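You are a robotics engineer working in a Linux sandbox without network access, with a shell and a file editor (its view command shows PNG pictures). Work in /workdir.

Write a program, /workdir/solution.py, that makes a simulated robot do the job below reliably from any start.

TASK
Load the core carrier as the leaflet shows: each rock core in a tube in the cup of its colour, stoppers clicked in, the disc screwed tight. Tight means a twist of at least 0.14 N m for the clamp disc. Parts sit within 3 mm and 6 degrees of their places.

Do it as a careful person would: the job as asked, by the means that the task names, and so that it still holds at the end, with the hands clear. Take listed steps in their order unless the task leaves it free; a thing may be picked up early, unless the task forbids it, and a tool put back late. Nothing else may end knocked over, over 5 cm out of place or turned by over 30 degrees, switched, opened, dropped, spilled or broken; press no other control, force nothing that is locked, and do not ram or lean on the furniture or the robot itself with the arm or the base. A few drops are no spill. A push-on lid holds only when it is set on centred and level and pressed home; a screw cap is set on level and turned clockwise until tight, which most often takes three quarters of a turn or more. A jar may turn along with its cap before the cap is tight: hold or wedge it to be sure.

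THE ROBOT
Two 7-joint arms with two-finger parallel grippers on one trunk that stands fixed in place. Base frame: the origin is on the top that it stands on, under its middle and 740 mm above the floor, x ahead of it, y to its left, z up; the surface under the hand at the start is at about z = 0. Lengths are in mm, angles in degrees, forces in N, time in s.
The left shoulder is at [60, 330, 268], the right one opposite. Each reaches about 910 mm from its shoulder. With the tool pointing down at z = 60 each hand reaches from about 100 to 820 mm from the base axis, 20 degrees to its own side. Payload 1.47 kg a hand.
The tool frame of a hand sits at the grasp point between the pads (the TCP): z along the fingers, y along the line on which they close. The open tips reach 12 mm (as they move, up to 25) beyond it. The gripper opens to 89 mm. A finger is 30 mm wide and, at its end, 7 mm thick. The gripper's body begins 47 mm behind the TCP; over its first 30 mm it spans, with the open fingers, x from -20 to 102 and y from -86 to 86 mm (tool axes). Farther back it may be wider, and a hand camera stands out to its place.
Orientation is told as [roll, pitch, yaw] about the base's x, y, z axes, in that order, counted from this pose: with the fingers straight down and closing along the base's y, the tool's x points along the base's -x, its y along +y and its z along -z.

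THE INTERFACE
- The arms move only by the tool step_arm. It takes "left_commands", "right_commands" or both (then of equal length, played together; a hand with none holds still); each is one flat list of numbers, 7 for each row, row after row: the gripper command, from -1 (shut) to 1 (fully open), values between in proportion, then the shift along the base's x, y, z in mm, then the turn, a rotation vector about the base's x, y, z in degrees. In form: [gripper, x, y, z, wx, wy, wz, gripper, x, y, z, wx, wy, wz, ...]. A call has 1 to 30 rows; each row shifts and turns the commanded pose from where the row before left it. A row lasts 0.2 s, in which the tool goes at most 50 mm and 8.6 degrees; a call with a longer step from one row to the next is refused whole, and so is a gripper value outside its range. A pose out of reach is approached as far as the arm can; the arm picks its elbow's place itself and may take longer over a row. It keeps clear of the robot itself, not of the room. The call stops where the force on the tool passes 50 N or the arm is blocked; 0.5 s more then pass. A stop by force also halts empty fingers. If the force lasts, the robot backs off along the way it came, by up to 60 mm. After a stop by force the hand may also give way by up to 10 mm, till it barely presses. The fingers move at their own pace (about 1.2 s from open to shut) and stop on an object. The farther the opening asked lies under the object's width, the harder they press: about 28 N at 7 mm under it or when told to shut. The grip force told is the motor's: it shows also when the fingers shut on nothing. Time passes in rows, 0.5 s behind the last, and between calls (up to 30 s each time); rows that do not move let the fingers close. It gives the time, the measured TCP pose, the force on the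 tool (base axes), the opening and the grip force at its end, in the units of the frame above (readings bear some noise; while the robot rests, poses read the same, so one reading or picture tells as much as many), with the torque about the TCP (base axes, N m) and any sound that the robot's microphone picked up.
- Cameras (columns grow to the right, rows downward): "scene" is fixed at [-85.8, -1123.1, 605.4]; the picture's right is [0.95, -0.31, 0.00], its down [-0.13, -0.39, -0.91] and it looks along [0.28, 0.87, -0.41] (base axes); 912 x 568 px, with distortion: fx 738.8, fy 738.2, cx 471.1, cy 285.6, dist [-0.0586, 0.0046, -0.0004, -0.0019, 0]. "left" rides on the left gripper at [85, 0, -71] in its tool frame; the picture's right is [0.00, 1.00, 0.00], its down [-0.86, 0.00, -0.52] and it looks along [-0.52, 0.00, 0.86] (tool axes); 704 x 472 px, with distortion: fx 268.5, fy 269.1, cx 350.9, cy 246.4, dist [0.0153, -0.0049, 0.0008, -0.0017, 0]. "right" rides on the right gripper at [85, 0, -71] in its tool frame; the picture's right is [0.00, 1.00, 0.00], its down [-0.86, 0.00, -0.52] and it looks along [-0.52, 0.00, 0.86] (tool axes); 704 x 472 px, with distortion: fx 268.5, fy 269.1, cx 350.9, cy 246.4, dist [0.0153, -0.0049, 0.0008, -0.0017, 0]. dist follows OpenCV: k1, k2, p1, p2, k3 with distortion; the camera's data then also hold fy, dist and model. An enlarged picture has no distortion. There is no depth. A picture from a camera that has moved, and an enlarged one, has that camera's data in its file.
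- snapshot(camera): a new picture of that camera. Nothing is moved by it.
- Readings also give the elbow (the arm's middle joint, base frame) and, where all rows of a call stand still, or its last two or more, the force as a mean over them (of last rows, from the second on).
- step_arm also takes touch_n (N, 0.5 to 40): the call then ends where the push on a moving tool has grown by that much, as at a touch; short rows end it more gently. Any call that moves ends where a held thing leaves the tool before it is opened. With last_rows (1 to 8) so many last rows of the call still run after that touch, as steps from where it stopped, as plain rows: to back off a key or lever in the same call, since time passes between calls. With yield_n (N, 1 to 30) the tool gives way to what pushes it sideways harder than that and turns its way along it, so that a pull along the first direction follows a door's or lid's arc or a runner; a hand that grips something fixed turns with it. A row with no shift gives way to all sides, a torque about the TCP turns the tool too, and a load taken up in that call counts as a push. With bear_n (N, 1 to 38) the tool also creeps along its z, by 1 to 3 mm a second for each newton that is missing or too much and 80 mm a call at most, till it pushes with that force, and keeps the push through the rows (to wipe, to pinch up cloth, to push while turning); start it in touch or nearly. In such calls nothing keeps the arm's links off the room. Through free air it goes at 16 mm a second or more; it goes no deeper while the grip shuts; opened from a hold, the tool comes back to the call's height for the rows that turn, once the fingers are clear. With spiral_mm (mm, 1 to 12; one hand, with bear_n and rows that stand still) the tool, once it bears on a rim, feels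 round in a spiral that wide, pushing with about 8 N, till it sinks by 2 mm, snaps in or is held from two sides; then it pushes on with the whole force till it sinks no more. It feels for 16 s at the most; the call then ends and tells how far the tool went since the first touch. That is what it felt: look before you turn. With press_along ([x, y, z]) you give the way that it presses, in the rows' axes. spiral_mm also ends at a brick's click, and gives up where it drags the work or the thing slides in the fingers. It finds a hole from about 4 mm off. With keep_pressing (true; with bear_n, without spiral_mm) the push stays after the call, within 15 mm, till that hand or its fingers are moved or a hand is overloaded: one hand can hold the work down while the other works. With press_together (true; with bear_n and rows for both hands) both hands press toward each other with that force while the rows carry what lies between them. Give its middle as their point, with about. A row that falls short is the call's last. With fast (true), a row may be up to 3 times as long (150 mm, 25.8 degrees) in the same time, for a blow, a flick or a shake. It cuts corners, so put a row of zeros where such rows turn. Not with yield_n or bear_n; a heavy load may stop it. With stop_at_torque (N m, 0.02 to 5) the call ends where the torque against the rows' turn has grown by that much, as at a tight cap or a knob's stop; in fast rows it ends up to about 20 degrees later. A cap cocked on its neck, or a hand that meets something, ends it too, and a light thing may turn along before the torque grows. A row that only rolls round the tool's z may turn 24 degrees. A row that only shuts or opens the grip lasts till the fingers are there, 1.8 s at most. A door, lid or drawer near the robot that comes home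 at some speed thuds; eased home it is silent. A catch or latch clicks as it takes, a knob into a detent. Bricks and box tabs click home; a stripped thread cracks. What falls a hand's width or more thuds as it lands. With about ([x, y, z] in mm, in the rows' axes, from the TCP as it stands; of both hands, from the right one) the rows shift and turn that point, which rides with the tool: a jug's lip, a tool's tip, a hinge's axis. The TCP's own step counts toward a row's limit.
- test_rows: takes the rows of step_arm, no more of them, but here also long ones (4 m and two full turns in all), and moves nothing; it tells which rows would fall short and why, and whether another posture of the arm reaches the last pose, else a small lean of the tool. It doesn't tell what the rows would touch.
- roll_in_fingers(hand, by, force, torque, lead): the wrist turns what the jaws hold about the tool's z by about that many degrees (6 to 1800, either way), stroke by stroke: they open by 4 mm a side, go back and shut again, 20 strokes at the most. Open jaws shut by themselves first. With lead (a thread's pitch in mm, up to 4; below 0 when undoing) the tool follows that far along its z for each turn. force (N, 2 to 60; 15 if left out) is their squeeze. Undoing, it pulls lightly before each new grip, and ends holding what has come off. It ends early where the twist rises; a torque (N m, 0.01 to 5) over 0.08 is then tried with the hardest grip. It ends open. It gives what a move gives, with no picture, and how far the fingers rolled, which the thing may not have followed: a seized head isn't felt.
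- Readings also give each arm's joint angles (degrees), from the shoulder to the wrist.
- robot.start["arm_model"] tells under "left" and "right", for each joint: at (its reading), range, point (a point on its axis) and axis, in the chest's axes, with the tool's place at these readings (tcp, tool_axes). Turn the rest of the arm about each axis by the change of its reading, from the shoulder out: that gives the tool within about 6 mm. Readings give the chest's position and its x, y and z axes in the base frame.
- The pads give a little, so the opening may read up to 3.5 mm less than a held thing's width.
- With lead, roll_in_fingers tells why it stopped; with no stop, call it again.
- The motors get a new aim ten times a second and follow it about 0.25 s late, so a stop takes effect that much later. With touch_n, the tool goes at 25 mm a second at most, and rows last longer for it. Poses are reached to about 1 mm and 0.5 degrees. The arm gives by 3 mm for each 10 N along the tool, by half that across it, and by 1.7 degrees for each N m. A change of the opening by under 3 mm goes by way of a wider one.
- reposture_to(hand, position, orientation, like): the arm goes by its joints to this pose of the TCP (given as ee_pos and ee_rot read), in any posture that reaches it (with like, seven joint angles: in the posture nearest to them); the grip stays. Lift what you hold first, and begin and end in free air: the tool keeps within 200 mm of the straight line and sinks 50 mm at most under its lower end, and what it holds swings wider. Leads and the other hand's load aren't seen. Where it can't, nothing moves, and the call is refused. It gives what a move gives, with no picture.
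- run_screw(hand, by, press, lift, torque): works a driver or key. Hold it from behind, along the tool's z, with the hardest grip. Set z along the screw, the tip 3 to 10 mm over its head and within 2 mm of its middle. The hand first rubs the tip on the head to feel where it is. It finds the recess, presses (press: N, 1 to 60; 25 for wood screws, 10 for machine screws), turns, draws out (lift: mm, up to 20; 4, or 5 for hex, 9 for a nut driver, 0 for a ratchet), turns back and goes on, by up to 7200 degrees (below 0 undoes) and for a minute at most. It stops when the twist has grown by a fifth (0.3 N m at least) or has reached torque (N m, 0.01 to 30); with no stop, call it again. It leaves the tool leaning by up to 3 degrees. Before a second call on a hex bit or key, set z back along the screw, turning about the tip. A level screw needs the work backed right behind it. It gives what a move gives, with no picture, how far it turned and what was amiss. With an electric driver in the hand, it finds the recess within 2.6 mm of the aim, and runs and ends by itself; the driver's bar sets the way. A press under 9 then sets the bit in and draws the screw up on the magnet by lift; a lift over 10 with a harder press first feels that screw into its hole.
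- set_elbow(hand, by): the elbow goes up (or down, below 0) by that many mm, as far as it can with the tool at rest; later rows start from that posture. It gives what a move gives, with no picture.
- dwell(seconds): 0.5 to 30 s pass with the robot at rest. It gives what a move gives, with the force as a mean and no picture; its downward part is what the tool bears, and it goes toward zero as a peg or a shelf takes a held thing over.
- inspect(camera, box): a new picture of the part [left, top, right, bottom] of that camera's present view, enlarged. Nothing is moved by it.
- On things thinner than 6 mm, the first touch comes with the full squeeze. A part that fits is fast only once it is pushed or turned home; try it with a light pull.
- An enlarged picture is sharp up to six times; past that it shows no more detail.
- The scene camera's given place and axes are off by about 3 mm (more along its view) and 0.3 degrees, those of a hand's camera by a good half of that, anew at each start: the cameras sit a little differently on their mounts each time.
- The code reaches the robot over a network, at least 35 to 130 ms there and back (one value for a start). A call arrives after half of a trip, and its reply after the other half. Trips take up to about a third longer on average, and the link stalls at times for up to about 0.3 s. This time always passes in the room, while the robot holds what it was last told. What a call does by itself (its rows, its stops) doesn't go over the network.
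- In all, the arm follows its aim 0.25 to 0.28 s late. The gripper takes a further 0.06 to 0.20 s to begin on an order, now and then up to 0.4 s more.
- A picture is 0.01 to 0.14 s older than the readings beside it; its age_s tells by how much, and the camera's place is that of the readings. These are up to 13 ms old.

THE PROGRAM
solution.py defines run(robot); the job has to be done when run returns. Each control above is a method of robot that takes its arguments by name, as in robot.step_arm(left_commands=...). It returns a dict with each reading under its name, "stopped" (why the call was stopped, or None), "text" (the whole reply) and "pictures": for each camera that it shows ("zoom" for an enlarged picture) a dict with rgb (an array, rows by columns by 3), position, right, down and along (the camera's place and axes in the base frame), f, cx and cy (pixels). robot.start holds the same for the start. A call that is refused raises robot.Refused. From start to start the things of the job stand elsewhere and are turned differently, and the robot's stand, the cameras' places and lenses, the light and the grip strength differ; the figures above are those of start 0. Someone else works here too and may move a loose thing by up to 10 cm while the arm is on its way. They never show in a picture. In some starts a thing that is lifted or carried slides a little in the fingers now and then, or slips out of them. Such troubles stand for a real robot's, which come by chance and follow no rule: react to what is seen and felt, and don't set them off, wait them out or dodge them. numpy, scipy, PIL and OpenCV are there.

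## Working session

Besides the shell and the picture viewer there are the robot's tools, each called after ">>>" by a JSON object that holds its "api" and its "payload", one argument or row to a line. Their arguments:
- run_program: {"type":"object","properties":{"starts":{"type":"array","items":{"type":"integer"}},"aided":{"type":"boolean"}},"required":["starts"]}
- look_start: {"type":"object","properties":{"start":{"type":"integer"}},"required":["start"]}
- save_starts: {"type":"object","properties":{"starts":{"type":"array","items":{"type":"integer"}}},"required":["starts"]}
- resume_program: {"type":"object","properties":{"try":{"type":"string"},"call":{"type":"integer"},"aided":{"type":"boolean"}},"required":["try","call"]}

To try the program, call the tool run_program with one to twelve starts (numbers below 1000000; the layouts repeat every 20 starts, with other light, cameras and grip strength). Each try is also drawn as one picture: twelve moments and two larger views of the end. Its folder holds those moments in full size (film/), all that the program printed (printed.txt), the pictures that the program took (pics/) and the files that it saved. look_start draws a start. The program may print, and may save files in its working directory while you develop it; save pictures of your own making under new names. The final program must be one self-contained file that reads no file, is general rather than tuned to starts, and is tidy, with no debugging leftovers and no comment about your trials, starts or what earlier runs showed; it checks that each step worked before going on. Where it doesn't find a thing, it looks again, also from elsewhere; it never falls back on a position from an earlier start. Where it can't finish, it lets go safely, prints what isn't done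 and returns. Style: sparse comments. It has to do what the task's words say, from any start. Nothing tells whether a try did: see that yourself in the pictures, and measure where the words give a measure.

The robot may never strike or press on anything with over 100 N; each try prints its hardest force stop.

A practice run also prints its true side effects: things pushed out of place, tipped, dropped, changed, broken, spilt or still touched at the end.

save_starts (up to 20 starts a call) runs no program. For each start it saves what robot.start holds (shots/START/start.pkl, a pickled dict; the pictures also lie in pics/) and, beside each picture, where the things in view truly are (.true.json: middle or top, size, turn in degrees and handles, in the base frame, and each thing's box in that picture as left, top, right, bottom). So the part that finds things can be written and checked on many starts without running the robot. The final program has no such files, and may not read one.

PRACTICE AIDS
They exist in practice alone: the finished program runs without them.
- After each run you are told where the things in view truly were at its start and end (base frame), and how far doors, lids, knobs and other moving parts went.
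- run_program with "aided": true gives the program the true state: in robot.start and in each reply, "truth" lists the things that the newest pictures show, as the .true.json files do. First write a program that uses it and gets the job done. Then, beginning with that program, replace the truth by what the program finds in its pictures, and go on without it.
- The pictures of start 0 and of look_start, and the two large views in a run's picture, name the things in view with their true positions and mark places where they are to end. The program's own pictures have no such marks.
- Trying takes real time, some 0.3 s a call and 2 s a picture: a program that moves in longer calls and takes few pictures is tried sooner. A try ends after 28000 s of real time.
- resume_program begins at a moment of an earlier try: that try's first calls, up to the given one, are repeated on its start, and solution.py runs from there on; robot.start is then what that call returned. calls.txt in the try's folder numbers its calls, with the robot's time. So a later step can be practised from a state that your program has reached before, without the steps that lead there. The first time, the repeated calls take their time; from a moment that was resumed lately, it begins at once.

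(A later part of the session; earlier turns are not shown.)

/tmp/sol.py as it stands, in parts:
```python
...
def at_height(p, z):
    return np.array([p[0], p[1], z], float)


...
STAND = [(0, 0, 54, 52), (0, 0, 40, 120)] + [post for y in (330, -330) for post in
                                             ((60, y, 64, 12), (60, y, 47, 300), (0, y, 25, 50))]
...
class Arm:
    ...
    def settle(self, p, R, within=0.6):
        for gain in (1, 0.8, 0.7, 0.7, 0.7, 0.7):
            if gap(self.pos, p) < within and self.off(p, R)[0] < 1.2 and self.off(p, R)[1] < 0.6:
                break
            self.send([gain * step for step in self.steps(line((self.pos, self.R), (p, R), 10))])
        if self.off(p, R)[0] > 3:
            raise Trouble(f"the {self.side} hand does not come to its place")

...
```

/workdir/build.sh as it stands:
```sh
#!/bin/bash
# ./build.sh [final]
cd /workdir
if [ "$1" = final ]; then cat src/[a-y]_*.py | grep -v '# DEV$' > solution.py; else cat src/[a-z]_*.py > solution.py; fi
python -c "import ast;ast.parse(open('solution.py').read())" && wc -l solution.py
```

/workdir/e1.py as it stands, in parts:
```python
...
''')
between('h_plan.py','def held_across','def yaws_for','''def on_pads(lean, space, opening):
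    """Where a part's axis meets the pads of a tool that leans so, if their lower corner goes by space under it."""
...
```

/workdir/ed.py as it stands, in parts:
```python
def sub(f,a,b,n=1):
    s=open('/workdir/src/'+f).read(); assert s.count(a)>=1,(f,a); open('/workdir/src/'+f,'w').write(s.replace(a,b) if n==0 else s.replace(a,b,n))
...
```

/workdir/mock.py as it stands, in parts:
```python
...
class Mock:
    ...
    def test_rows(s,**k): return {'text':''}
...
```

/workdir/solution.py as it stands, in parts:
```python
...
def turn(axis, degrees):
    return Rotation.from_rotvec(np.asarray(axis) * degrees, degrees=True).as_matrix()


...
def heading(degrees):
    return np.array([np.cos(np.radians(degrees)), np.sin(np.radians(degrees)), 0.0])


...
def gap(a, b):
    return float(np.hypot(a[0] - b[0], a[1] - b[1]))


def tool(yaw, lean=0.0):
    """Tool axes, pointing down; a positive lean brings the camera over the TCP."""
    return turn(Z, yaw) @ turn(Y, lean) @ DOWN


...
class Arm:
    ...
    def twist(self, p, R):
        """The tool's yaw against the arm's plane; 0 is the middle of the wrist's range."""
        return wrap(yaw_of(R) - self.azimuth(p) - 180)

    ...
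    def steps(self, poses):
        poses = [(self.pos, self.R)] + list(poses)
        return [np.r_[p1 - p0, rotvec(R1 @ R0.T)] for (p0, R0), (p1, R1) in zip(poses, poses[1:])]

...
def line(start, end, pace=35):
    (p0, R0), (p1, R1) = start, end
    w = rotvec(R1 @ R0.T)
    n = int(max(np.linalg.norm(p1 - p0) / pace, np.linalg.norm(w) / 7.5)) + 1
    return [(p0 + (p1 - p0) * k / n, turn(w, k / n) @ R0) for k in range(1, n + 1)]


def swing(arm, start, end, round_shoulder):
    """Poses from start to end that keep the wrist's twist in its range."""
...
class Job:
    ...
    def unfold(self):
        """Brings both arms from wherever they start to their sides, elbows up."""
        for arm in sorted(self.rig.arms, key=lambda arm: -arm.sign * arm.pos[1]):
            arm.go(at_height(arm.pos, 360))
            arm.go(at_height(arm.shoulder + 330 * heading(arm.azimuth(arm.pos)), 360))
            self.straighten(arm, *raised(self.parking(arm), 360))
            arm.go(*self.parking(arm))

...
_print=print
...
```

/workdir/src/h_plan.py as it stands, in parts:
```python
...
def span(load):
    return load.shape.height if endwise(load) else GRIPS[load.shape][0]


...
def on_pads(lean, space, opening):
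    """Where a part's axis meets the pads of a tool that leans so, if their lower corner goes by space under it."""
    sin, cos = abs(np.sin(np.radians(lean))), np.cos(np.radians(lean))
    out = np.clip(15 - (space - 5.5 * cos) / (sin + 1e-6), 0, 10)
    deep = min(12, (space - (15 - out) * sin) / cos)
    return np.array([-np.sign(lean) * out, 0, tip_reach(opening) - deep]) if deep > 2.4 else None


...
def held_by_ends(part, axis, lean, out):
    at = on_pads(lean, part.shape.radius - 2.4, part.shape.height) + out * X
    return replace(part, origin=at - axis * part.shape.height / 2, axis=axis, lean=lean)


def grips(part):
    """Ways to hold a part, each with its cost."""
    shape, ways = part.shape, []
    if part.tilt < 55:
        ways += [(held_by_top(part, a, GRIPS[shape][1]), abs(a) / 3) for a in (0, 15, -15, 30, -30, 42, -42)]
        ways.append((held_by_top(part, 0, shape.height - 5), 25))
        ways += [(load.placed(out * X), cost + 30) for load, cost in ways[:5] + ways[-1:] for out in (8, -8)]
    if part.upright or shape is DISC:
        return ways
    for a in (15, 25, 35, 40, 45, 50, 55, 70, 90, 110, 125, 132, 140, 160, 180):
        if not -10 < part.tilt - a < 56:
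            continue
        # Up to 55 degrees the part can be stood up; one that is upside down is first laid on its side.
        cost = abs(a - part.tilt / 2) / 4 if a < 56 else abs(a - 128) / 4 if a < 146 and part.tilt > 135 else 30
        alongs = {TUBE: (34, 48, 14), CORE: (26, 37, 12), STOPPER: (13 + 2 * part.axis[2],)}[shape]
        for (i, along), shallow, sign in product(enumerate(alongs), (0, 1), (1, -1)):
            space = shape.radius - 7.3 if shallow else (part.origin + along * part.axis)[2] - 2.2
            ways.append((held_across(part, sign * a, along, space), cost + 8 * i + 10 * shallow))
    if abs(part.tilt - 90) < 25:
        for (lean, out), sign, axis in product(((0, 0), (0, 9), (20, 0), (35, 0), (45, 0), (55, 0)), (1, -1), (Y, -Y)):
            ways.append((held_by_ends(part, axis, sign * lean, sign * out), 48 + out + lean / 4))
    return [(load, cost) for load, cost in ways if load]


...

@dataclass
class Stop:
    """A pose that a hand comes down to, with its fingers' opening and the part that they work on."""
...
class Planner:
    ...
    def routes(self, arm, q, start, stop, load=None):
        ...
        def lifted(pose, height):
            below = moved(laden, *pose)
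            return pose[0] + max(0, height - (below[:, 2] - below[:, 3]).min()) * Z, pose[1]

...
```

```bash
cd /workdir && sed -n 290,560p src/i_job.py
```

```text
        """The part as the hand sees it from above, provided that it is as expected."""
        room = self.room
        self.glance(arm)
        known = room.near(expected, 15)
        if known is None:
            raise Trouble(f"the {expected.kind} is not where it was")
        view = arm.look(known.middle, 150 if known.shape is DISC else 110)
        if known.studied:
            part = locate([view], known, 4, room.around(known))
        else:
            part = recognise([view], known, room.around(known), 7)
        dev_part("hover", self, arm, part)  # DEV
        if not convincing(part):
            self.study(known)
            raise Trouble(f"the {expected.kind} is not as it was")
        room.exchange(known, replace(part, detail=3))
        if part.kind != expected.kind or part.axis @ expected.axis < 0.9 or gap(part.middle, expected.middle) > 10:
            raise Trouble(f"the {expected.kind} is not as it was")
        return part

    def fetch(self, arm, load, stop, path):
        """Takes the part at this stop."""
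        (p, R), width = stop.pose, span(load)
        arm.follow(path)
        arm.set_opening(stop.opening)
        hover = p + max(74 - lowest(stop.pose, stop.opening), 40) * Z, R
        arm.go(*hover)
        part = self.examine(arm, stop.body)
        p, R = pose_for(load, part, yaw_of(R))
        if self.room.clearance(moved(hand_spheres(stop.opening), p, R), self.room.posts(part)) < 0.5:
            raise Trouble(f"something is too near the {load.kind}")
        arm.settle(at_height(p, arm.pos[2]), R, 1.5)
        if arm.feel(p, R, 5):
            arm.go(*hover)
            self.glance(arm)
            raise Trouble(f"the fingers met something at the {load.kind}")
        arm.settle(p, R, 1.0)
        part = locate([arm.look(part.middle, 130 if load.shape is DISC else 95)], part, 3, self.room.around(part))
        dev_part("down", self, arm, part)  # DEV
        if not convincing(part):
            arm.go(*hover)
            self.glance(arm)
            raise Trouble(f"the {load.kind} is not between the fingers")
        p, R = pose_for(load, part, yaw_of(R))
        arm.settle(p, R, 0.9)
        arm.set_opening(0)
        if abs(arm.opening - width + 0.8) > 3:
            arm.set_opening(stop.opening)
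            raise Trouble(f"the fingers did not close on the {load.kind}")
        self.room.exchange(self.room.near(part, 15), None)
        held, centred = part.placed(-arm.pos @ arm.R, arm.R.T), np.array([1, 0, 1])
        arm.load = load if endwise(load) else replace(held, origin=held.origin * centred, axis=unit(held.axis * centred))
        dev_held("closed", arm)  # DEV

    def check_load(self, arm):
        """Sees how the part sits in the fingers."""
        load = arm.load
        arm.load = locate_held(arm.look(arm.pos + arm.R @ load.middle, 130 if load.shape is DISC else 90), load)
        if arm.load.axis @ load.axis < 0.99:
            raise Trouble(f"the {load.kind} has tipped in the fingers")

    # ------------------------------------------------------------ putting down

    def let_go(self, arm):
        arm.set_opening(span(arm.load) + 10)
        arm.load = None

    def landings(self, load, p):
        """The load at p: on its end, or else lying so that it can be stood up next."""
        if abs(landing(load, p)[0].axis[2]) > 0.9:
            return [landing(load, p)[0]]

        def merit(body):
            return max([stop.merit for grip, cost in grips(body) if cost < 1 for arm in self.rig.arms
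                        for stop in self.planner.stops(arm, grip, body, 55) if self.planner.roomy(arm, stop)], default=0)

        rated = [(merit(body), body) for body in (landing(load, p, azimuth)[0] for azimuth in range(0, 360, 30))]
        return [body for value, body in sorted(rated, key=lambda pair: -pair[0]) if value]

    def placings(self, arm, load, near):
        """Stops that put the load on free table, where the hand that best reaches the carrier can take it."""
        room = self.room
        best = min(self.rig.arms, key=lambda a: abs(gap(a.shoulder, room.centre) - 430))
        spots = np.array([(x, y, 0.0) for x in range(160, 520, 25) for y in range(-475, 476, 25)])
        spots = [p for p in spots[room.free(spots, load.shape.radius + 25)]
                 if all(270 < gap(p, a.shoulder) < 620 for a in (arm, best))]
        wanted = 50 if load.axis[2] < -0.95 else 75

        def cost(p):
            space = min([gap(p, b.middle) - b.shape.radius for b in room.parts] + [room.plate.distance(p)])
            return gap(p, near.middle) + 20 * max(0, wanted + load.shape.radius - space) + 2 * max(0, 250 - p[0])

        for p in sorted(spots, key=cost)[:40:2]:
            for body in self.landings(load, p):
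                yield from self.planner.stops(arm, load, body, span(load) + 10)[:2]

    def set_down(self, arm):
        room, load = self.room, arm.load
        stop = self.travel(arm, self.placings(arm, load, load.placed(arm.pos, arm.R)))
        arm.go(stop.pose[0] + 66 * Z, stop.pose[1])
        self.check_load(arm)
        self.glance(arm)
        if any(gap(b.middle, stop.body.middle) < b.shape.radius + load.shape.radius + 20 for b in room.parts):
            raise Trouble("the spot on the table is taken")
        p, R = pose_for(arm.load, stop.body, yaw_of(arm.R))
        arm.feel(p + 5 * Z, R, 3) or arm.feel(p - 1.5 * Z, R, 2, 1)
        self.let_go(arm)
        room.parts.append(replace(stop.body, score=0.4, detail=0.1, studied=bool(load.core)))

    def sunk(self, arm, body):
        """How far the load's foot is below that of the body."""
        return body.origin[2] - (arm.pos + arm.R @ arm.load.origin)[2]

    def deliver(self, arm, stop):
        """Puts the load into its place."""
        shape, seat = arm.load.shape, stop.body
        over = (MOUTHS[shape] - seat.origin[2]) * Z
        arm.go(stop.pose[0] + over + 14 * Z, stop.pose[1])
        self.check_load(arm)
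        p, R = pose_for(arm.load, seat, yaw_of(stop.pose[1]))
        arm.settle(p + over + 4 * Z, R, 0.45)
        self.rig.heard.clear()
        if shape is STOPPER:
            arm.feel(p - 3 * Z, R, 14, 1.2)
            dev_print("stopper", self.sunk(arm, seat), self.rig.heard, arm.force)  # DEV
            if not self.rig.heard:
                arm.bear(14, spiral_mm=3)
                dev_print("stopper", self.sunk(arm, seat), self.rig.heard, arm.force)  # DEV
            if not self.rig.heard and self.sunk(arm, seat) < -0.7:
                raise Trouble("the stopper does not click in")
        else:
            depth = -5.5 if shape is DISC else -0.5 if shape is TUBE else 0
            arm.feel(p - depth * Z - (shape is DISC) * Z - (shape is TUBE) * 1.5 * Z, R, 8, 2)
            dev_print("inserted", self.sunk(arm, seat), arm.force)  # DEV
            if self.sunk(arm, seat) < depth - 2:
                arm.feel(p - depth * Z - (shape is DISC) * Z - (shape is TUBE) * 1.5 * Z, R, 12, 1)
                dev_print("again", self.sunk(arm, seat), arm.force)  # DEV
            if self.sunk(arm, seat) < depth - 8:
                arm.bear(8, spiral_mm=4)
                dev_print("spiral", self.sunk(arm, seat), arm.force, self.rig.state["text"][-200:])  # DEV
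            if self.sunk(arm, seat) < depth - 3:
                raise Trouble(f"the {arm.load.kind} does not go in")
        if shape is DISC:
            self.screw(arm)
        load, seat = arm.load, self.room.seat(arm.load.kind, stop.colour)
        self.let_go(arm)
        arm.go(arm.pos + (102 - lowest((arm.pos, arm.R), arm.opening) + 10 * (shape is DISC)) * Z)
        at = at_height(seat.origin, 45 + 35 * (shape is DISC))
        if not (self.seated([arm.look(at, 140)], seat) or self.seated(self.close_views(at, 150, 140), seat)):
            raise Trouble(f"the {seat.kind} is not seen in its place")
        self.room.fill(stop.colour, load)

    def seated(self, views, seat):
        found = locate(views, seat, 0, self.room.carrier())
        dev_seated(self, seat, found)  # DEV
        return found.score > {TUBE: 0.5, CORE: 0.33, STOPPER: 0.42, DISC: 0.5}[seat.shape] and gap(found.origin, seat.origin) < 3

    def screw(self, arm):
        for _ in range(4):
            reply = self.rig.call("roll_in_fingers", hand=arm.side, by=720, force=20, torque=0.22, lead=1.5)
            if "torque asked" in (reply["stopped"] or ""):
                return
        raise Trouble("the disc does not come tight")

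    # ------------------------------------------------------------ the steps

    def due(self):
        """The kinds of part that the leaflet asks for next."""
        stage = min(self.room.filled.values())
        return (["tube"], [c for c, count in self.room.filled.items() if count == 1], ["stopper"], ["disc"])[stage]

    def in_the_way(self, part):
        """The parts next to this one without which a hand would get at it."""
        trial = Planner(self.rig, copy.copy(self.room))
        others = sorted((b for b in self.room.parts if b is not part), key=lambda b: gap(b.middle, part.middle))
        for n in range(1, 1 + sum(gap(b.middle, part.middle) < 130 for b in others)):
            trial.room.parts = others[n:]
            if any(trial.stops(arm, load, part, span(load) + 9) for arm in self.rig.arms for load, _ in grips(part)):
                return others[:n]
        return []

    def make_way(self, parts):
        """The choice for taking away a part that stands in the way of these, from the table or out of its cup."""
        room = self.room
        choice = self.choose([other for part in parts for other in self.in_the_way(part)], False)
        if choice or not room.strays():
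            return choice
        stray = room.strays()[0]
        for colour in sorted(CUPS, key=lambda colour: gap(room.seat("tube", colour).middle, stray.middle))[:3]:
            tube = replace(room.seat("tube", colour), studied=True, core=colour * (room.filled[colour] == 2))
            choice = room.filled[colour] in (1, 2) and self.choose([tube], False)
            if choice:
                room.filled[colour], stray.studied = 0, False
                room.parts.append(tube)
                return choice
        return None

    def pick_up(self):
        """Takes a part that has strayed onto the carrier, or else one that is due."""
        strays = self.room.strays()
        parts = strays or [part for part in self.room.parts if part.kind in self.due()]
        if not parts:
            raise Trouble(f"no {self.due()[0]} is to be seen")
        choice = self.choose(parts, all(part.kind in self.due() for part in parts)) or self.make_way(parts)
        if choice is None:
            self.lost = -1
            raise Trouble(f"no hand gets at the {parts[0].kind}")
        self.fetch(*choice)
        self.attempts = 0

    def advance(self):
        if self.active is None or self.active.load is None:
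            self.take_stock()
            if self.room.clamped:
                return
            self.pick_up()
        arm = self.active
        self.attempts += 1
        wanted = arm.load.kind in self.due() and self.attempts < 4 and not self.room.strays()
        found = wanted and self.planner.route(arm, self.deliveries(arm, arm.load))
        if found:
            dev_carry(self, arm, found)  # DEV
            arm.follow(found[1])
            self.deliver(arm, found[0])
        else:
            self.set_down(arm)

    def prepare(self):
        self.room.centre = self.active = None
        self.unfold()
        self.survey()

    def work(self):
        """Goes on till the disc is tight, or till many tries in a row have added nothing."""
        tries = most = 0
        while not self.room.clamped and tries < (20 if self.ready else 3):
            try:
                self.advance() if self.ready else self.prepare()
            except Trouble as trouble:
                print(f"Trying again: {trouble}")
                if tries % 4 == 3:
                    self.withdraw()
            done = len(self.room.contents())
            tries, most = (0, done) if done > most else (tries + 1, most)
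            if dev_abort(self, tries): break  # DEV

    def withdraw(self):
        """Puts down what is still held, and takes the hand clear."""
        for _ in range(4):
            try:
                if self.active and self.active.load:
                    self.set_down(self.active)
                if self.active:
                    self.park(self.active)
            except Trouble as trouble:
                print(f"Trying again: {trouble}")

    def undone(self):
        steps = [f"{step} in the {colour} cup" for i, step in enumerate(("tube", "core", "stopper"))
                 for colour, count in self.room.filled.items() if count <= i]
        return steps + ["disc screwed tight"] * (not self.room.clamped)


def run(robot):
    job = Job(robot)
    job.work()
    job.withdraw()
    print("Not done: " + ", ".join(job.undone()) if job.undone() else "The carrier is loaded and clamped.")
    dev_end(job)  # DEV
```

View /workdir/start0/pics/000_scene.png

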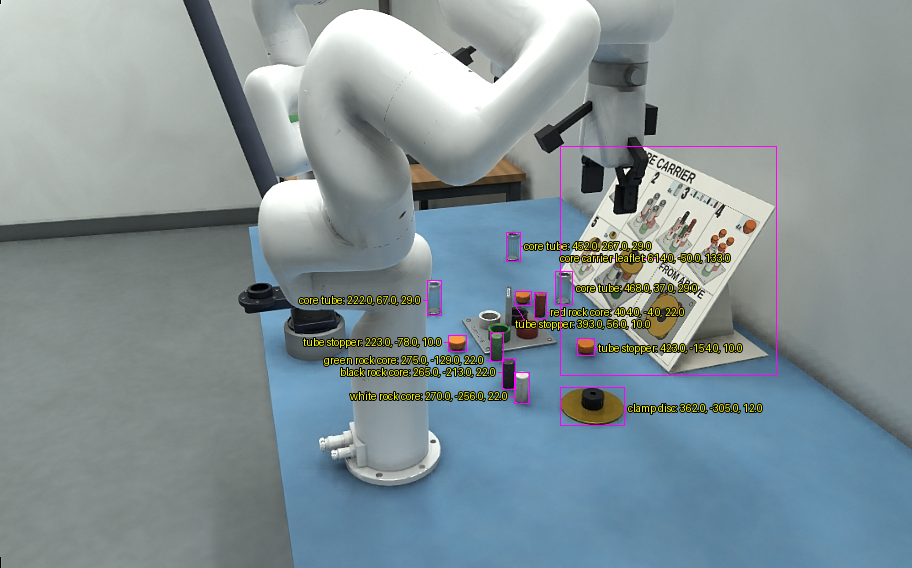

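```bash
cd /workdir && cat ed.py mock.py t16.py ends.py tr.sh; ls runs pics | head -80
```

```text
def sub(f,a,b,n=1):
    s=open('/workdir/src/'+f).read(); assert s.count(a)>=1,(f,a); open('/workdir/src/'+f,'w').write(s.replace(a,b) if n==0 else s.replace(a,b,n))
def between(f,a,b,new):
    s=open('/workdir/src/'+f).read(); i=s.index(a); j=s.index(b,i) if b else len(s); open('/workdir/src/'+f,'w').write(s[:i]+new+s[j:])
from vt import *
import pickle
def dev_call(*a): pass
class Mock:
    class Refused(Exception): pass
    def __init__(s,n): s.start=pickle.load(open(f'/workdir/shots/{n}/start.pkl','rb'))
    def test_rows(s,**k): return {'text':''}
def mockjob(n=0,centre=(325,-50,0)):
    job=Job(Mock(n)); r=job.room; r.centre=np.array(centre,float); r.table=ConvexHull([[-80,-600],[640,-600],[640,600],[-80,600]]).equations; r.leaflet=(np.array([525.,-50,0]),0)
    st=job.rig.state=dict(job.rig.state)
    for a in job.rig.arms:
        p,R=job.parking(a); st[a.side+'_ee_pos']=p; st[a.side+'_ee_rot']=euler(R); st[a.side+'_joint angles']=a.upright_posture(p,R)
    job.use=lambda arm:None
    return job
if __name__=='__main__':
    job=mockjob(); r=job.room
    for kind,el,az,p in [('tube',90,0,(300,150)),('tube',0,30,(300,150)),('tube',-90,0,(300,150)),('red',0,0,(325,24)),('tube',0,0,(325,27)),('stopper',0,0,(325,28)),('stopper',32,40,(300,150)),('stopper',-90,0,(300,150)),('disc',90,0,(300,-250)),('disc',70,0,(300,-250)),('red',0,90,(251,-50)),('red',0,0,(325,4.5)),('tube',0,0,(325,9)),('stopper',90,0,(325,-3)),('stopper',90,0,(325,4)),('stopper',0,0,(325,3)),('stopper',0,90,(325,3)),('red',90,0,(325,-5)),('red',0,90,(512,-50)),('red',0,90,(66,0))]:
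        b=resting(kind,np.array([*p,0.]),el,az)
        if r.plate.distance(b.middle)<0: b=b.placed(np.array([0,0,6]))
        r.parts=[b]; r.filled=dict.fromkeys(CUPS,{'tube':0,'stopper':2,'disc':3}.get(kind,1)); t=time.time()
        c=job.choose([b],True)
        print(kind,el,az,p,round(time.time()-t,1),c and (c[0].side,c[1].origin,c[1].axis,'lean',round(np.degrees(np.arccos(-c[2].pose[1][2,2]))),c[2].opening,len(job.deliveries(c[0],c[1])),can_rest(b,[*r.carrier(),r.plate])))

    r.filled={'black':2,'white':1,'green':1,'red':1}; ax=unit(np.array([.28,-.08,.96])); b=Body(CORE,np.array([329,-35,45.])-22*ax,ax,'white',studied=True); r.parts=[b]
    print(job.choose([b],True)); c=job.make_way([b]); print(c[0].side,c[1],c[2].pose[0],r.filled,r.missing('black'),r.missing('tube'),job.due(),len(r.strays()))
from mock import *
job=mockjob(); r=job.room; P=job.planner
for name,p,az in [('col23',np.array([60,-330,0.])+74.5*heading(23),113),('mast0',64.5*heading(0),90),('mast-40',64.5*heading(-40),50)]:
    b=resting('red',p,0,az); r.parts=[b]; posts=r.posts(b)
    for arm in job.rig.arms:
        for load,cost in grips(b):
            if not endwise(load): continue
            yaw=yaws_for(load,b)[0]; pp,R=pose_for(load,b,yaw)
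            if (pp-200*R[:,2]-p)@heading(az-90)<20: continue
            S=moved(hand_spheres(53),pp,R); other=column(job.rig.other(arm).shoulder)
            print(name,arm.side,load.lean,load.axis[1],'cam up' if R[2,0]>0 else 'cam down','twist',round(arm.twist(pp,R)),'wrist',round(gap(pp-300*R[:,2],arm.shoulder)),'posts',round(clear_of_posts(S,posts),1),'mast',round(clear_of_spheres(S,MAST),1),'all',round(r.clearance(S,posts),1),'berth',round(clear_of_spheres(S[:17]+[0,0,100,0],other),1),arm.upright_posture(pp,R) is not None)
import sys,cv2,glob,numpy as np,json,os
ims=[]
for d in sys.argv[1:]:
    f=sorted(glob.glob(d+'/pics/*zoom.png'),key=lambda f:int(os.path.basename(f).split('_')[0]))[-1]
    a=cv2.resize(cv2.imread(f),(450,300),interpolation=cv2.INTER_AREA)
    film=cv2.imread(d+'/film.png'); b=cv2.resize(film[400:600,960:1280],(480,300),interpolation=cv2.INTER_CUBIC)
    im=np.hstack([a,b]); cv2.putText(im,d.split('/')[-1],(5,22),0,0.7,(255,255,255),2); ims.append(im)
if len(ims)%2: ims.append(0*ims[0])
cv2.imwrite('/workdir/pics/z.png',np.vstack([np.hstack(ims[i:i+2]) for i in range(0,len(ims),2)]))
#!/bin/bash
# tr.sh dir [from to] : trace
if [ -z "$2" ]; then grep -v '^#[0-9]*     \.' $1/trace.txt | grep -v '  part' | cut -c1-200; else awk -F'[# ]' -v a=$2 -v b=$3 '$2>=a && $2<=b' $1/trace.txt | cut -c1-${4:-220}; fi
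pics:
all_left.png
all_right.png
all_scene.png
leaf.png
maps.png
z.png
z2.png

runs:
002_start0
003_start0
004_start0
005_start0
006_start0
008_start40
008_start51
008_start58
008_start59
009_start60
009_start71
009_start78
010_start60
011_start60
011_start71
011_start78
012_start61
012_start62
012_start63
012_start64
012_start78
012_start79
013_start65
013_start66
013_start67
013_start68
013_start69
013_start70
014_start65
015_start66
015_start67
016_start66
017_start66
018_start66
019_start85
019_start87
019_start88
019_start89
019_start90
019_start92
020_start81
020_start82
020_start93
020_start94
020_start95
020_start96
020_start97
021_start94
```

```bash
cd /workdir && cat ex_cov.py; cat vt.py | head -30; grep -h "test" runs/021_start94/trace.txt | cut -c1-160 | sed 's/#[0-9]* //' | sed 's/[0-9]\+/N/g' | sort | uniq -c | sort -rn | head
```

```text
def run(robot):
    job=Job(robot); job.prepare(); r=job.room; job.park(job.active); r.filled=dict.fromkeys(CUPS,1)
    cases=[(f'col{a}',np.array([60,-330,0.])+74.5*heading(a),a+90) for a in (-90,-45,0,23,60,90,130)]
    cases+=[(f'mast{a}',64.5*heading(a),a+90) for a in (0,-40,-75,-110)]
    cases+=[(f'free{p}',np.array([*p,0.]),az) for p in ((170,-330),(150,-420),(40,-170),(-30,-150),(60,-500),(300,-600),(600,-420)) for az in (0,90)]
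    cases+=[('leaf',r.leaflet[0]-11*heading(r.leaflet[1]),r.leaflet[1]+90)]
    for name,p,az in cases:
        b=replace(resting('red',p,0,az),studied=True); r.parts=[b]; job.active=None; n=_LOG['n']
        job.use=lambda arm:None
        V=[(arm.side[0],tw) for arm in job.rig.arms for tw in (120,0,-120) if job.planner.route(arm,job.viewpoints(arm,b.middle,120,tw*arm.sign))]
        n1=_LOG['n']; c=job.choose([b],True)
        _print(name,az,bool(r.free(p)),'views',''.join(v[0] for v in V),n1-n,'grip',_LOG['n']-n1,c and (c[0].side,c[1].axis.round(2),c[1].lean,round(np.degrees(np.arccos(-c[2].pose[1][2,2])))))
import json,glob,sys,time,os
exec(compile(''.join(open(f).read() for f in sorted(glob.glob('/workdir/src/[a-y]_*.py'))).replace('dev_call(self, name, arguments, reply)','pass'),'all','exec'))
np.set_printoptions(precision=2,suppress=True,linewidth=160)
KIND={'core tube':'tube','tube stopper':'stopper','clamp disc':'disc','red rock core':'red','green rock core':'green','black rock core':'black','white rock core':'white'}
def dev_print(*a): pass
def loadpic(f):
    c=json.load(open(f[:-4]+'.json')); c['rgb']=cv2.imread(f)[...,::-1]; return c
def metas(d):
    J=json.load(open(d+'/views.json')); fs=sorted([f for f in glob.glob(d+'/pics/*.png') if not os.path.basename(f).startswith('000')],key=lambda f:int(os.path.basename(f).split('_')[0]))
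    for e,f in zip(J,fs): e['file']=f; e['zoom']='zoom' in f
    return J
def mkview(e,mount=None):
    v=View(loadpic(e['file']),np.array(e['p']),np.array(e['R']),e['opening'],np.array(e['mount'] if mount is None else mount),None if e['table'] is None else np.array(e['table'])); v.meta=e; return v
def view_at(d,n): return mkview(min(metas(d),key=lambda e:abs(e['n']-n)))
PAL=np.array([[40,0,40],[200,140,90],[220,220,220],[0,0,0],[0,180,0],[0,0,220],[0,140,255],[0,230,230],[255,0,255]],np.uint8)
def bgr(v): return np.ascontiguousarray(v.rgb[...,::-1].astype(np.uint8))
def draw(view,bodies,im=None,col=(255,0,255),z=1,blockers=()):
    if im is None: im=cv2.resize(bgr(view),None,fx=z,fy=z,interpolation=cv2.INTER_CUBIC)
    for u,v in (view.project(Outline(view,bodies,blockers).points)+.5)*z-.5: cv2.circle(im,(int(round(u)),int(round(v))),0,col,1 if z==1 else 2)
    return im
def sheet(ims,n,name='/workdir/pics/z.png',w=None):
    if w: ims=[cv2.resize(i,(w,int(w*i.shape[0]/i.shape[1])),interpolation=cv2.INTER_AREA) for i in ims]
    h=max(i.shape[0] for i in ims);w=max(i.shape[1] for i in ims); o=np.zeros((h*-(-len(ims)//n),w*n,3),np.uint8)
    for k,i in enumerate(ims): o[k//n*h:k//n*h+i.shape[0],k%n*w:k%n*w+i.shape[1]]=i
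    cv2.imwrite(name,o)
def room_at(d,n):
    """Room as the trace had it at call n (carrier, filled, parts from the truth-free log)."""
    import re
    J=metas(d); r=Room([]); V=[mkview(e) for e in J[:8]]
    r.table=find_table(Plan(V,(-90,-660),(660,660)))
    108   test left (row N: the arm would meet the other arm; short by N.N mm and N.N degrees; another postu
     21   test left (row N: the arm would meet the other arm; short by N.N mm and N.N degrees; no clear post
     17   test right (row N: the arm would meet the robot's body; short by N.N mm and N.N degrees; no clear p
     14   test left (row N: the arm would meet the other arm; short by N.N mm and N.N degrees; another postur
     14   test left (row N: the arm would meet the other arm; short by N.N mm and N.N degrees; another post
      6   test left (row N: the arm would meet the other arm; short by N.N mm and N.N degrees; no clear postu
      4   test right (row N: the arm would meet the robot's body; short by N.N mm and N.N degrees; another po
      2   test right (row N: the arm would meet the robot's body; short by N.N mm and N.N degrees; no clear po
      1   test right (row N: the arm would meet the robot's body; short by N.N mm and N.N degrees; another pos
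```

```bash
cd /workdir && cat > ex_col.py <<'EOF'
def run(robot):
    import re
    job=Job(robot); job.unfold(); L,Rr=job.rig.arms
    def probe(arm,c,az,lean,yawoff,opening,z):
        out=heading(az)
        yaw=(az+180 if lean<0 else az)+yawoff
        R=turn(np.cross(Z,out),abs(lean))@tool(yaw)
        far=c+230*out+z*Z; near=c+40*out+z*Z
        if abs(arm.twist(far,R))>172: return 'tw'
        a=swing(arm,(arm.pos,arm.R),(far+200*Z,R),True); a=a[::-3][::-1]
        poses=a+[(far,R)]+line((far,R),(near,R),40)
        g=opening/44.5-1
        t=robot.test_rows(**{arm.side+'_commands':[float(v) for s in arm.steps(poses) for v in (g,*s)]})['text']
        m=re.findall(r'row (\d+): ([^;]*); short by ([\d.]+) mm and ([\d.]+)',t)
        if not m: return 'ok'
        k=int(m[0][0]); 
        if k<=len(a)+1: return 'early:'+m[0][1][-12:]
        return '%.0f(%s)'%(gap(poses[k-1][0],c)+float(m[0][2]),m[0][1][-4:])
    col=np.array([60,-330,0.])
    for opening in (53,10):
      for lean in (-20,-30,-35,-40,-45,-50,-55,45,55):
        _print('own',opening,lean,[probe(Rr,col,23,lean,y,opening,14) for y in ((0,20,45,90) if lean<0 else (15,45))])
    for az in (0,23,60,90,130):
        _print('other',az,[(lean,probe(L,col,az,lean,0,53,14)) for lean in (-35,-45,35,45,55)])
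    for az in (0,-40,-75,-110):
        for arm in (L,Rr): _print('mast',az,arm.side,[(lean,probe(arm,np.zeros(3),az,lean,0,53,14)) for lean in (-35,-45,35,45,55)])
EOF
./build.sh && cat ex_col.py >> solution.py
```

```text
1911 solution.py
```

>>> {"api": "run_program", "payload": {
  "starts": [94],
  "aided": true
}}

```text
start 94: the program ran to its end; ended at 22 s after 132 calls; force stops 0; side effects: none; picture: runs/022_start94/film.png
truly, at the start (base frame, mm): core tube middle [326.0, -166.0, 29.0], turned 6.0 degrees; red rock core middle [381.0, -340.0, 22.0], turned 117.0 degrees; core tube middle [167.0, -54.0, 29.0], turned -30.0 degrees; black rock core middle [436.0, -187.0, 22.0], turned -43.0 degrees; core tube middle [388.0, -181.0, 29.0], turned -72.0 degrees; white rock core middle [367.0, -272.0, 22.0], turned 38.0 degrees; core tube middle [407.0, -43.0, 29.0], turned -26.0 degrees; green rock core middle [200.0, -125.0, 22.0], turned -93.0 degrees; tube stopper middle [362.0, 186.0, 10.0], turned 38.0 degrees; tube stopper middle [135.0, 99.0, 10.0], turned -85.0 degrees; tube stopper middle [345.0, 131.0, 10.0], turned -17.0 degrees; tube stopper middle [190.0, -200.0, 10.0], turned 46.0 degrees; clamp disc middle [93.0, -155.0, 12.0], turned 2.0 degrees; core carrier leaflet middle [614.0, -31.0, 133.0], turned -88.0 degrees
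truly, at the end (base frame, mm): core tube middle [326.0, -166.0, 29.0], turned 6.0 degrees; red rock core middle [381.0, -340.0, 22.0], turned 117.0 degrees; core tube middle [167.0, -54.0, 29.0], turned -30.0 degrees; black rock core middle [436.0, -187.0, 22.0], turned -43.0 degrees; core tube middle [388.0, -181.0, 29.0], turned -72.0 degrees; white rock core middle [367.0, -272.0, 22.0], turned 38.0 degrees; core tube middle [407.0, -43.0, 29.0], turned -26.0 degrees; green rock core middle [200.0, -125.0, 22.0], turned -93.0 degrees; tube stopper middle [362.0, 186.0, 10.0], turned 38.0 degrees; tube stopper middle [135.0, 99.0, 10.0], turned -85.0 degrees; tube stopper middle [345.0, 131.0, 10.0], turned -17.0 degrees; tube stopper middle [190.0, -200.0, 10.0], turned 46.0 degrees; clamp disc middle [93.0, -155.0, 12.0], turned 2.0 degrees
 -35 ['77(body)', '90(body)', '120(body)', '134(body)']
own 53 -40 ['76(body)', '90(body)', '119(body)', '130(body)']
own 53 -45 ['75(body)', '94(body)', '116(body)', '128(body)']
own 53 -50 ['73(body)', '90(body)', '114(body)', '125(body)']
own 53 -55 ['72(body)', '92(body)', '112(body)', '122(body)']
own 53 45 ['94(body)', '117(body)']
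own 53 55 ['84(body)', '113(body)']
own 10 -20 ['95(body)', '97(body)', '117(body)', '139(body)']
own 10 -30 ['78(body)', '93(body)', '117(body)', '135(body)']
own 10 -35 ['77(body)', '90(body)', '120(body)', '134(body)']
own 10 -40 ['76(body)', '90(body)', '119(body)', '130(body)']
own 10 -45 ['75(body)', '94(body)', '116(body)', '128(body)']
own 10 -50 ['73(body)', '90(body)', '114(body)', '125(body)']
own 10 -55 ['72(body)', '92(body)', '112(body)', '122(body)']
own 10 45 ['94(body)', '117(body)']
own 10 55 ['84(body)', '113(body)']
other 0 [(-35, 'early:is stretched'), (-45, 'early:is stretched'), (35, 'early:is stretched'), (45, 'early:is stretched'), (55, 'early:is stretched')]
other 23 [(-35, '77(body)'), (-45, '75(body)'), (35, '113(body)'), (45, '94(body)'), (55, '74(body)')]
other 60 [(-35, '75(body)'), (-45, '78(body)'), (35, '107(body)'), (45, '87(body)'), (55, '70(body)')]
other 90 [(-35, 'tw'), (-45, 'tw'), (35, "early:robot's body"), (45, "early:robot's body"), (55, "early:robot's body")]
other 130 [(-35, "early:robot's body"), (-45, "early:robot's body"), (35, 'early:he other arm'), (45, 'early:he other arm'), (55, "early:robot's body")]
mast 0 left [(-35, 'ok'), (-45, 'ok'), (35, '56(body)'), (45, 'ok'), (55, 'ok')]
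mast 0 right [(-35, 'ok'), (-45, 'ok'), (35, '56(body)'), (45, 'ok'), (55, 'ok')]
mast -40 left [(-35, 'early:he other arm'), (-45, 'early:he other arm'), (35, 'early:he other arm'), (45, 'early:he other arm'), (55, 'early:he other arm')]
mast -40 right [(-35, 'ok'), (-45, 'ok'), (35, '57(body)'), (45, 'ok'), (55, 'ok')]
mast -75 left [(-35, 'early:he other arm'), (-45, 'early:he other arm'), (35, 'early:he other arm'), (45, 'early:he other arm'), (55, 'early:is stretched')]
mast -75 right [(-35, "early:robot's body"), (-45, "early:robot's body"), (35, "early:robot's body"), (45, "early:robot's body"), (55, "early:robot's body")]
mast -110 left [(-35, 'early:he other arm'), (-45, 'early:he other arm'), (35, 'tw'), (45, 'tw'), (55, 'tw')]
mast -110 right [(-35, 'early:he shoulder)'), (-45, "early:robot's body"), (35, "early:robot's body"), (45, "early:robot's body"), (55, 'early:he shoulder)')]
```

```bash
cd /workdir && python - <<'EOF'
from ed import *
sub('h_plan.py','''    at = on_pads(lean, part.shape.radius - 2.4, part.shape.height) + out * X
''','''    """A lying part in the tool frame, with the pads drawn back by out from whatever it lies against."""
    at = on_pads(lean, part.shape.radius - 2.4, part.shape.height) + out * turn(Y, -lean) @ X
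''')
sub('h_plan.py','''product(((0, 0), (0, 9), (20, 0), (35, 0), (45, 0), (55, 0)), (1, -1), (Y, -Y)):''','''product((0, 20, 35, 45, 55), (0, 8), (1, -1), (Y, -Y)):''')
sub('h_plan.py','for (lean, out), sign, axis in','for lean, out, sign, axis in')
sub('h_plan.py','''@dataclass
class Stop:''','''def way_out(pose):
    """The hand's way up from a pose: straight, or along its own axis where it points at the robot's stand."""
    p, R = pose
    post = np.array(min(STAND, key=lambda post: gap(post, p)))
    return R[:, 2] / R[2, 2] if gap(post, p) < 125 and (post[:2] - p[:2]) @ R[:2, 2] > 0 else Z


@dataclass
class Stop:''')
sub('h_plan.py','''(below[:, 2] - below[:, 3]).min()) * Z, pose[1]''','''(below[:, 2] - below[:, 3]).min()) * way_out(pose), pose[1]''')
sub('i_job.py','''        (p, R), width = stop.pose, span(load)
''','''        (p, R), width, up = stop.pose, span(load), way_out(stop.pose)
''')
sub('i_job.py','''stop.opening), 40) * Z, R''','''stop.opening), 40) * up, R''')
sub('i_job.py','''arm.settle(at_height(p, arm.pos[2]), R, 1.5)''','''arm.settle(p + (arm.pos[2] - p[2]) * up, R, 1.5)''')
EOF
./build.sh && python t16.py | awk '$(NF-3)>0' | cut -c1-150; python mock.py | tail -5
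```

```text
1919 solution.py
col23 left -35 -1.0 cam down twist 107 wrist 608 posts 2.8 mast 203.5 all 2.8 berth -41.0 True
col23 left -35 -1.0 cam down twist 106 wrist 608 posts 7.0 mast 203.5 all 7.0 berth -33.0 True
col23 left 45 1.0 cam up twist -74 wrist 609 posts 2.3 mast 205.0 all 2.3 berth -63.8 True
col23 left 45 1.0 cam up twist -74 wrist 609 posts 10.3 mast 205.4 all 10.3 berth -56.0 True
col23 left 55 1.0 cam up twist -74 wrist 612 posts 7.3 mast 207.8 all 7.3 berth -39.3 True
col23 left 55 1.0 cam up twist -75 wrist 613 posts 13.3 mast 208.5 all 13.3 berth -31.5 True
col23 right -35 -1.0 cam down twist 0 wrist 249 posts 2.8 mast 203.5 all 2.8 berth 444.1 True
col23 right -35 -1.0 cam down twist 0 wrist 257 posts 7.0 mast 203.5 all 7.0 berth 442.6 True
col23 right 45 1.0 cam up twist -180 wrist 293 posts 2.3 mast 205.0 all 2.3 berth 442.1 False
col23 right 45 1.0 cam up twist -180 wrist 301 posts 10.3 mast 205.4 all 10.3 berth 440.7 False
col23 right 55 1.0 cam up twist -180 wrist 330 posts 7.3 mast 207.8 all 7.3 berth 441.5 False
col23 right 55 1.0 cam up twist -180 wrist 338 posts 13.3 mast 208.5 all 13.3 berth 440.4 False
mast0 left 55 1.0 cam up twist -94 wrist 425 posts 8.3 mast 0.7 all 0.7 berth 180.3 True
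mast0 right 55 1.0 cam up twist 94 wrist 425 posts 8.3 mast 0.7 all 0.7 berth 180.3 True
mast-40 left -35 -1.0 cam down twist 50 wrist 506 posts 4.0 mast 14.4 all 4.0 berth 70.7 True
mast-40 left 55 1.0 cam up twist -130 wrist 567 posts 1.3 mast 7.4 all 1.3 berth 59.8 True
mast-40 left 55 1.0 cam up twist -130 wrist 573 posts 8.3 mast 13.7 all 8.3 berth 59.8 True
mast-40 right -35 -1.0 cam down twist -130 wrist 215 posts 4.0 mast 14.4 all 4.0 berth 248.7 True
mast-40 right 55 1.0 cam up twist 49 wrist 223 posts 1.3 mast 7.4 all 1.3 berth 243.3 True
mast-40 right 55 1.0 cam up twist 51 wrist 225 posts 8.3 mast 13.7 all 8.3 berth 248.6 True
red 90 0 (325, -5) 0.3 None
red 0 90 (512, -50) 0.3 ('right', array([ -8.  , -22.  ,  16.18]), array([0., 1., 0.]), 'lean', 0, 53, 0, np.True_)
red 0 90 (66, 0) 0.3 ('left', array([ -4.98, -22.  ,  24.83]), array([0., 1., 0.]), 'lean', 55, 53, 0, np.True_)
None
right Body(shape=Shape(radius=14, height=58, solids=((0, 12.4, 0, 1), (0, 13.6, 1, 3.2), (10.6, 13.8, 50.3, 56.2), (12.2, 13.8, 56.2, 57.3)), rings=((12.5, 0), (13.7, 1), (13.85, 3.2), (13.9, 50.3), (13.95, 57.3), (12.1, 57.8), (10.55, 56.2), (10.55, 50.2)), walls=((13.9, 3, 57),)), origin=array([-0.,  0., 61.]), axis=array([ 0.,  0., -1.]), kind='tube', score=0.0, detail=1.0, studied=True, core='black', lean=0.0) [350.46 -24.54  67.  ] {'black': 0, 'white': 1, 'green': 1, 'red': 1} 0 0 ['tube'] 2
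```

```bash
cd /workdir && sed -i 's/product((0, 20, 35, 45, 55), (0, 8)/product((0, 20, 33, 40, 55), (0, 8)/' src/h_plan.py && ./build.sh && python t16.py | awk '$(NF-3)>0' | grep -v 'col23 left' | cut -c1-150
```

```text
1919 solution.py
col23 right -33 -1.0 cam down twist 0 wrist 240 posts 2.4 mast 203.4 all 2.4 berth 444.7 True
col23 right -33 -1.0 cam down twist 0 wrist 248 posts 6.3 mast 203.2 all 6.3 berth 443.1 True
col23 right -40 -1.0 cam down twist 0 wrist 272 posts 3.9 mast 204.1 all 3.9 berth 442.9 True
col23 right -40 -1.0 cam down twist 0 wrist 280 posts 8.8 mast 204.3 all 8.8 berth 441.5 True
col23 right 55 1.0 cam up twist -180 wrist 330 posts 7.3 mast 207.8 all 7.3 berth 441.5 False
col23 right 55 1.0 cam up twist -180 wrist 338 posts 13.3 mast 208.5 all 13.3 berth 440.4 False
mast0 left -40 -1.0 cam down twist 87 wrist 391 posts 4.8 mast 7.1 all 4.8 berth 168.7 True
mast0 left 55 1.0 cam up twist -94 wrist 425 posts 8.3 mast 0.7 all 0.7 berth 180.3 True
mast0 right -40 -1.0 cam down twist -87 wrist 391 posts 4.8 mast 7.1 all 4.8 berth 168.7 True
mast0 right 55 1.0 cam up twist 94 wrist 425 posts 8.3 mast 0.7 all 0.7 berth 180.3 True
mast-40 left -33 -1.0 cam down twist 50 wrist 498 posts 3.7 mast 10.6 all 3.7 berth 73.4 True
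mast-40 left -40 -1.0 cam down twist 50 wrist 524 posts 4.8 mast 24.0 all 4.8 berth 65.1 True
mast-40 left 55 1.0 cam up twist -130 wrist 567 posts 1.3 mast 7.4 all 1.3 berth 59.8 True
mast-40 left 55 1.0 cam up twist -130 wrist 573 posts 8.3 mast 13.7 all 8.3 berth 59.8 True
mast-40 right -33 -1.0 cam down twist -131 wrist 215 posts 3.7 mast 10.6 all 3.7 berth 245.2 True
mast-40 right -40 -1.0 cam down twist -130 wrist 215 posts 4.8 mast 24.0 all 4.8 berth 255.0 True
mast-40 right 55 1.0 cam up twist 49 wrist 223 posts 1.3 mast 7.4 all 1.3 berth 243.3 True
mast-40 right 55 1.0 cam up twist 51 wrist 225 posts 8.3 mast 13.7 all 8.3 berth 248.6 True
```

>>> {"api": "run_program", "payload": {
  "starts": [94],
  "aided": true
}}

```text
start 94: the program ran to its end; ended at 488 s after 960 calls; force stops 0; side effects: cc stopper3 is still touched; picture: runs/023_start94/film.png
truly, at the start (base frame, mm): core tube middle [326.0, -166.0, 29.0], turned 6.0 degrees; red rock core middle [381.0, -340.0, 22.0], turned 117.0 degrees; core tube middle [167.0, -54.0, 29.0], turned -30.0 degrees; black rock core middle [436.0, -187.0, 22.0], turned -43.0 degrees; core tube middle [388.0, -181.0, 29.0], turned -72.0 degrees; white rock core middle [367.0, -272.0, 22.0], turned 38.0 degrees; core tube middle [407.0, -43.0, 29.0], turned -26.0 degrees; green rock core middle [200.0, -125.0, 22.0], turned -93.0 degrees; tube stopper middle [362.0, 186.0, 10.0], turned 38.0 degrees; tube stopper middle [135.0, 99.0, 10.0], turned -85.0 degrees; tube stopper middle [345.0, 131.0, 10.0], turned -17.0 degrees; tube stopper middle [190.0, -200.0, 10.0], turned 46.0 degrees; clamp disc middle [93.0, -155.0, 12.0], turned 2.0 degrees; core carrier leaflet middle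 [614.0, -31.0, 133.0], turned -88.0 degrees
truly, at the end (base frame, mm): core tube middle [300.0, -76.0, 35.0], turned -60.0 degrees; core tube middle [351.0, -75.0, 35.0], turned 32.0 degrees; white rock core middle [300.0, -25.0, 32.0], turned 130.0 degrees; core tube middle [299.0, -24.0, 35.0], turned 63.0 degrees; green rock core middle [300.0, -76.0, 32.0], turned -116.0 degrees; tube stopper middle [299.0, -24.0, 67.0], turned 23.0 degrees; tube stopper middle [135.0, 99.0, 10.0], turned -85.0 degrees; tube stopper middle [189.0, -201.0, 10.0], turned 46.0 degrees; clamp disc middle [93.0, -155.0, 12.0], turned 2.0 degrees
#420 Trying again: the left hand finds no way
#444 Trying again: the left hand finds no way
#468 Trying again: the left hand finds no way
#480 Trying again: the left hand finds no way
#492 Trying again: the left hand finds no way
#504 Trying again: the left hand finds no way
#516 Trying again: the left hand finds no way
#528 Trying again: the left hand finds no way
#540 Trying again: the left hand finds no way
#552 Trying again: the left hand finds no way
#564 Trying again: the left hand finds no way
#576 Trying again: the left hand finds no way
#588 Trying again: the left hand finds no way
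#600 Trying again: the left hand finds no way
#612 Trying again: the left hand finds no way
#624 Trying again: the left hand finds no way
#636 Trying again: the left hand finds no way
#648 Trying again: the left hand finds no way
#660 Trying again: the left hand finds no way
#672 Trying again: the left hand finds no way
#684 Trying again: the left hand finds no way
#696 Trying again: the left hand finds no way
#708 Trying again: the left hand finds no way
#720 Trying again: the left hand finds no way
#732 Trying again: the left hand finds no way
#744 Trying again: the left hand finds no way
#756 Trying again: the left hand finds no way
#768 Trying again: the left hand finds no way
#780 Trying again: the left hand finds no way
#792 Trying again: the left hand finds no way
#804 Trying again: the left hand finds no way
#816 Trying again: the left hand finds no way
#828 Trying again: the left hand finds no way
#840 Trying again: the left hand finds no way
#852 Trying again: the left hand finds no way
#864 Trying again: the left hand finds no way
#876 Trying again: the left hand finds no way
#888 Trying again: the left hand finds no way
#900 Trying again: the left hand finds no way
#912 Trying again: the left hand finds no way
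#924 Trying again: the left hand finds no way
#936 Trying again: the left hand finds no way
#948 Trying again: the left hand finds no way
#960 Trying again: the left hand finds no way
#960 Not done: stopper in the black cup, stopper in the green cup, disc screwed tight
#960 END {'black': 2, 'white': 3, 'green': 2, 'red': 3} False 445.5 cpu 63
```

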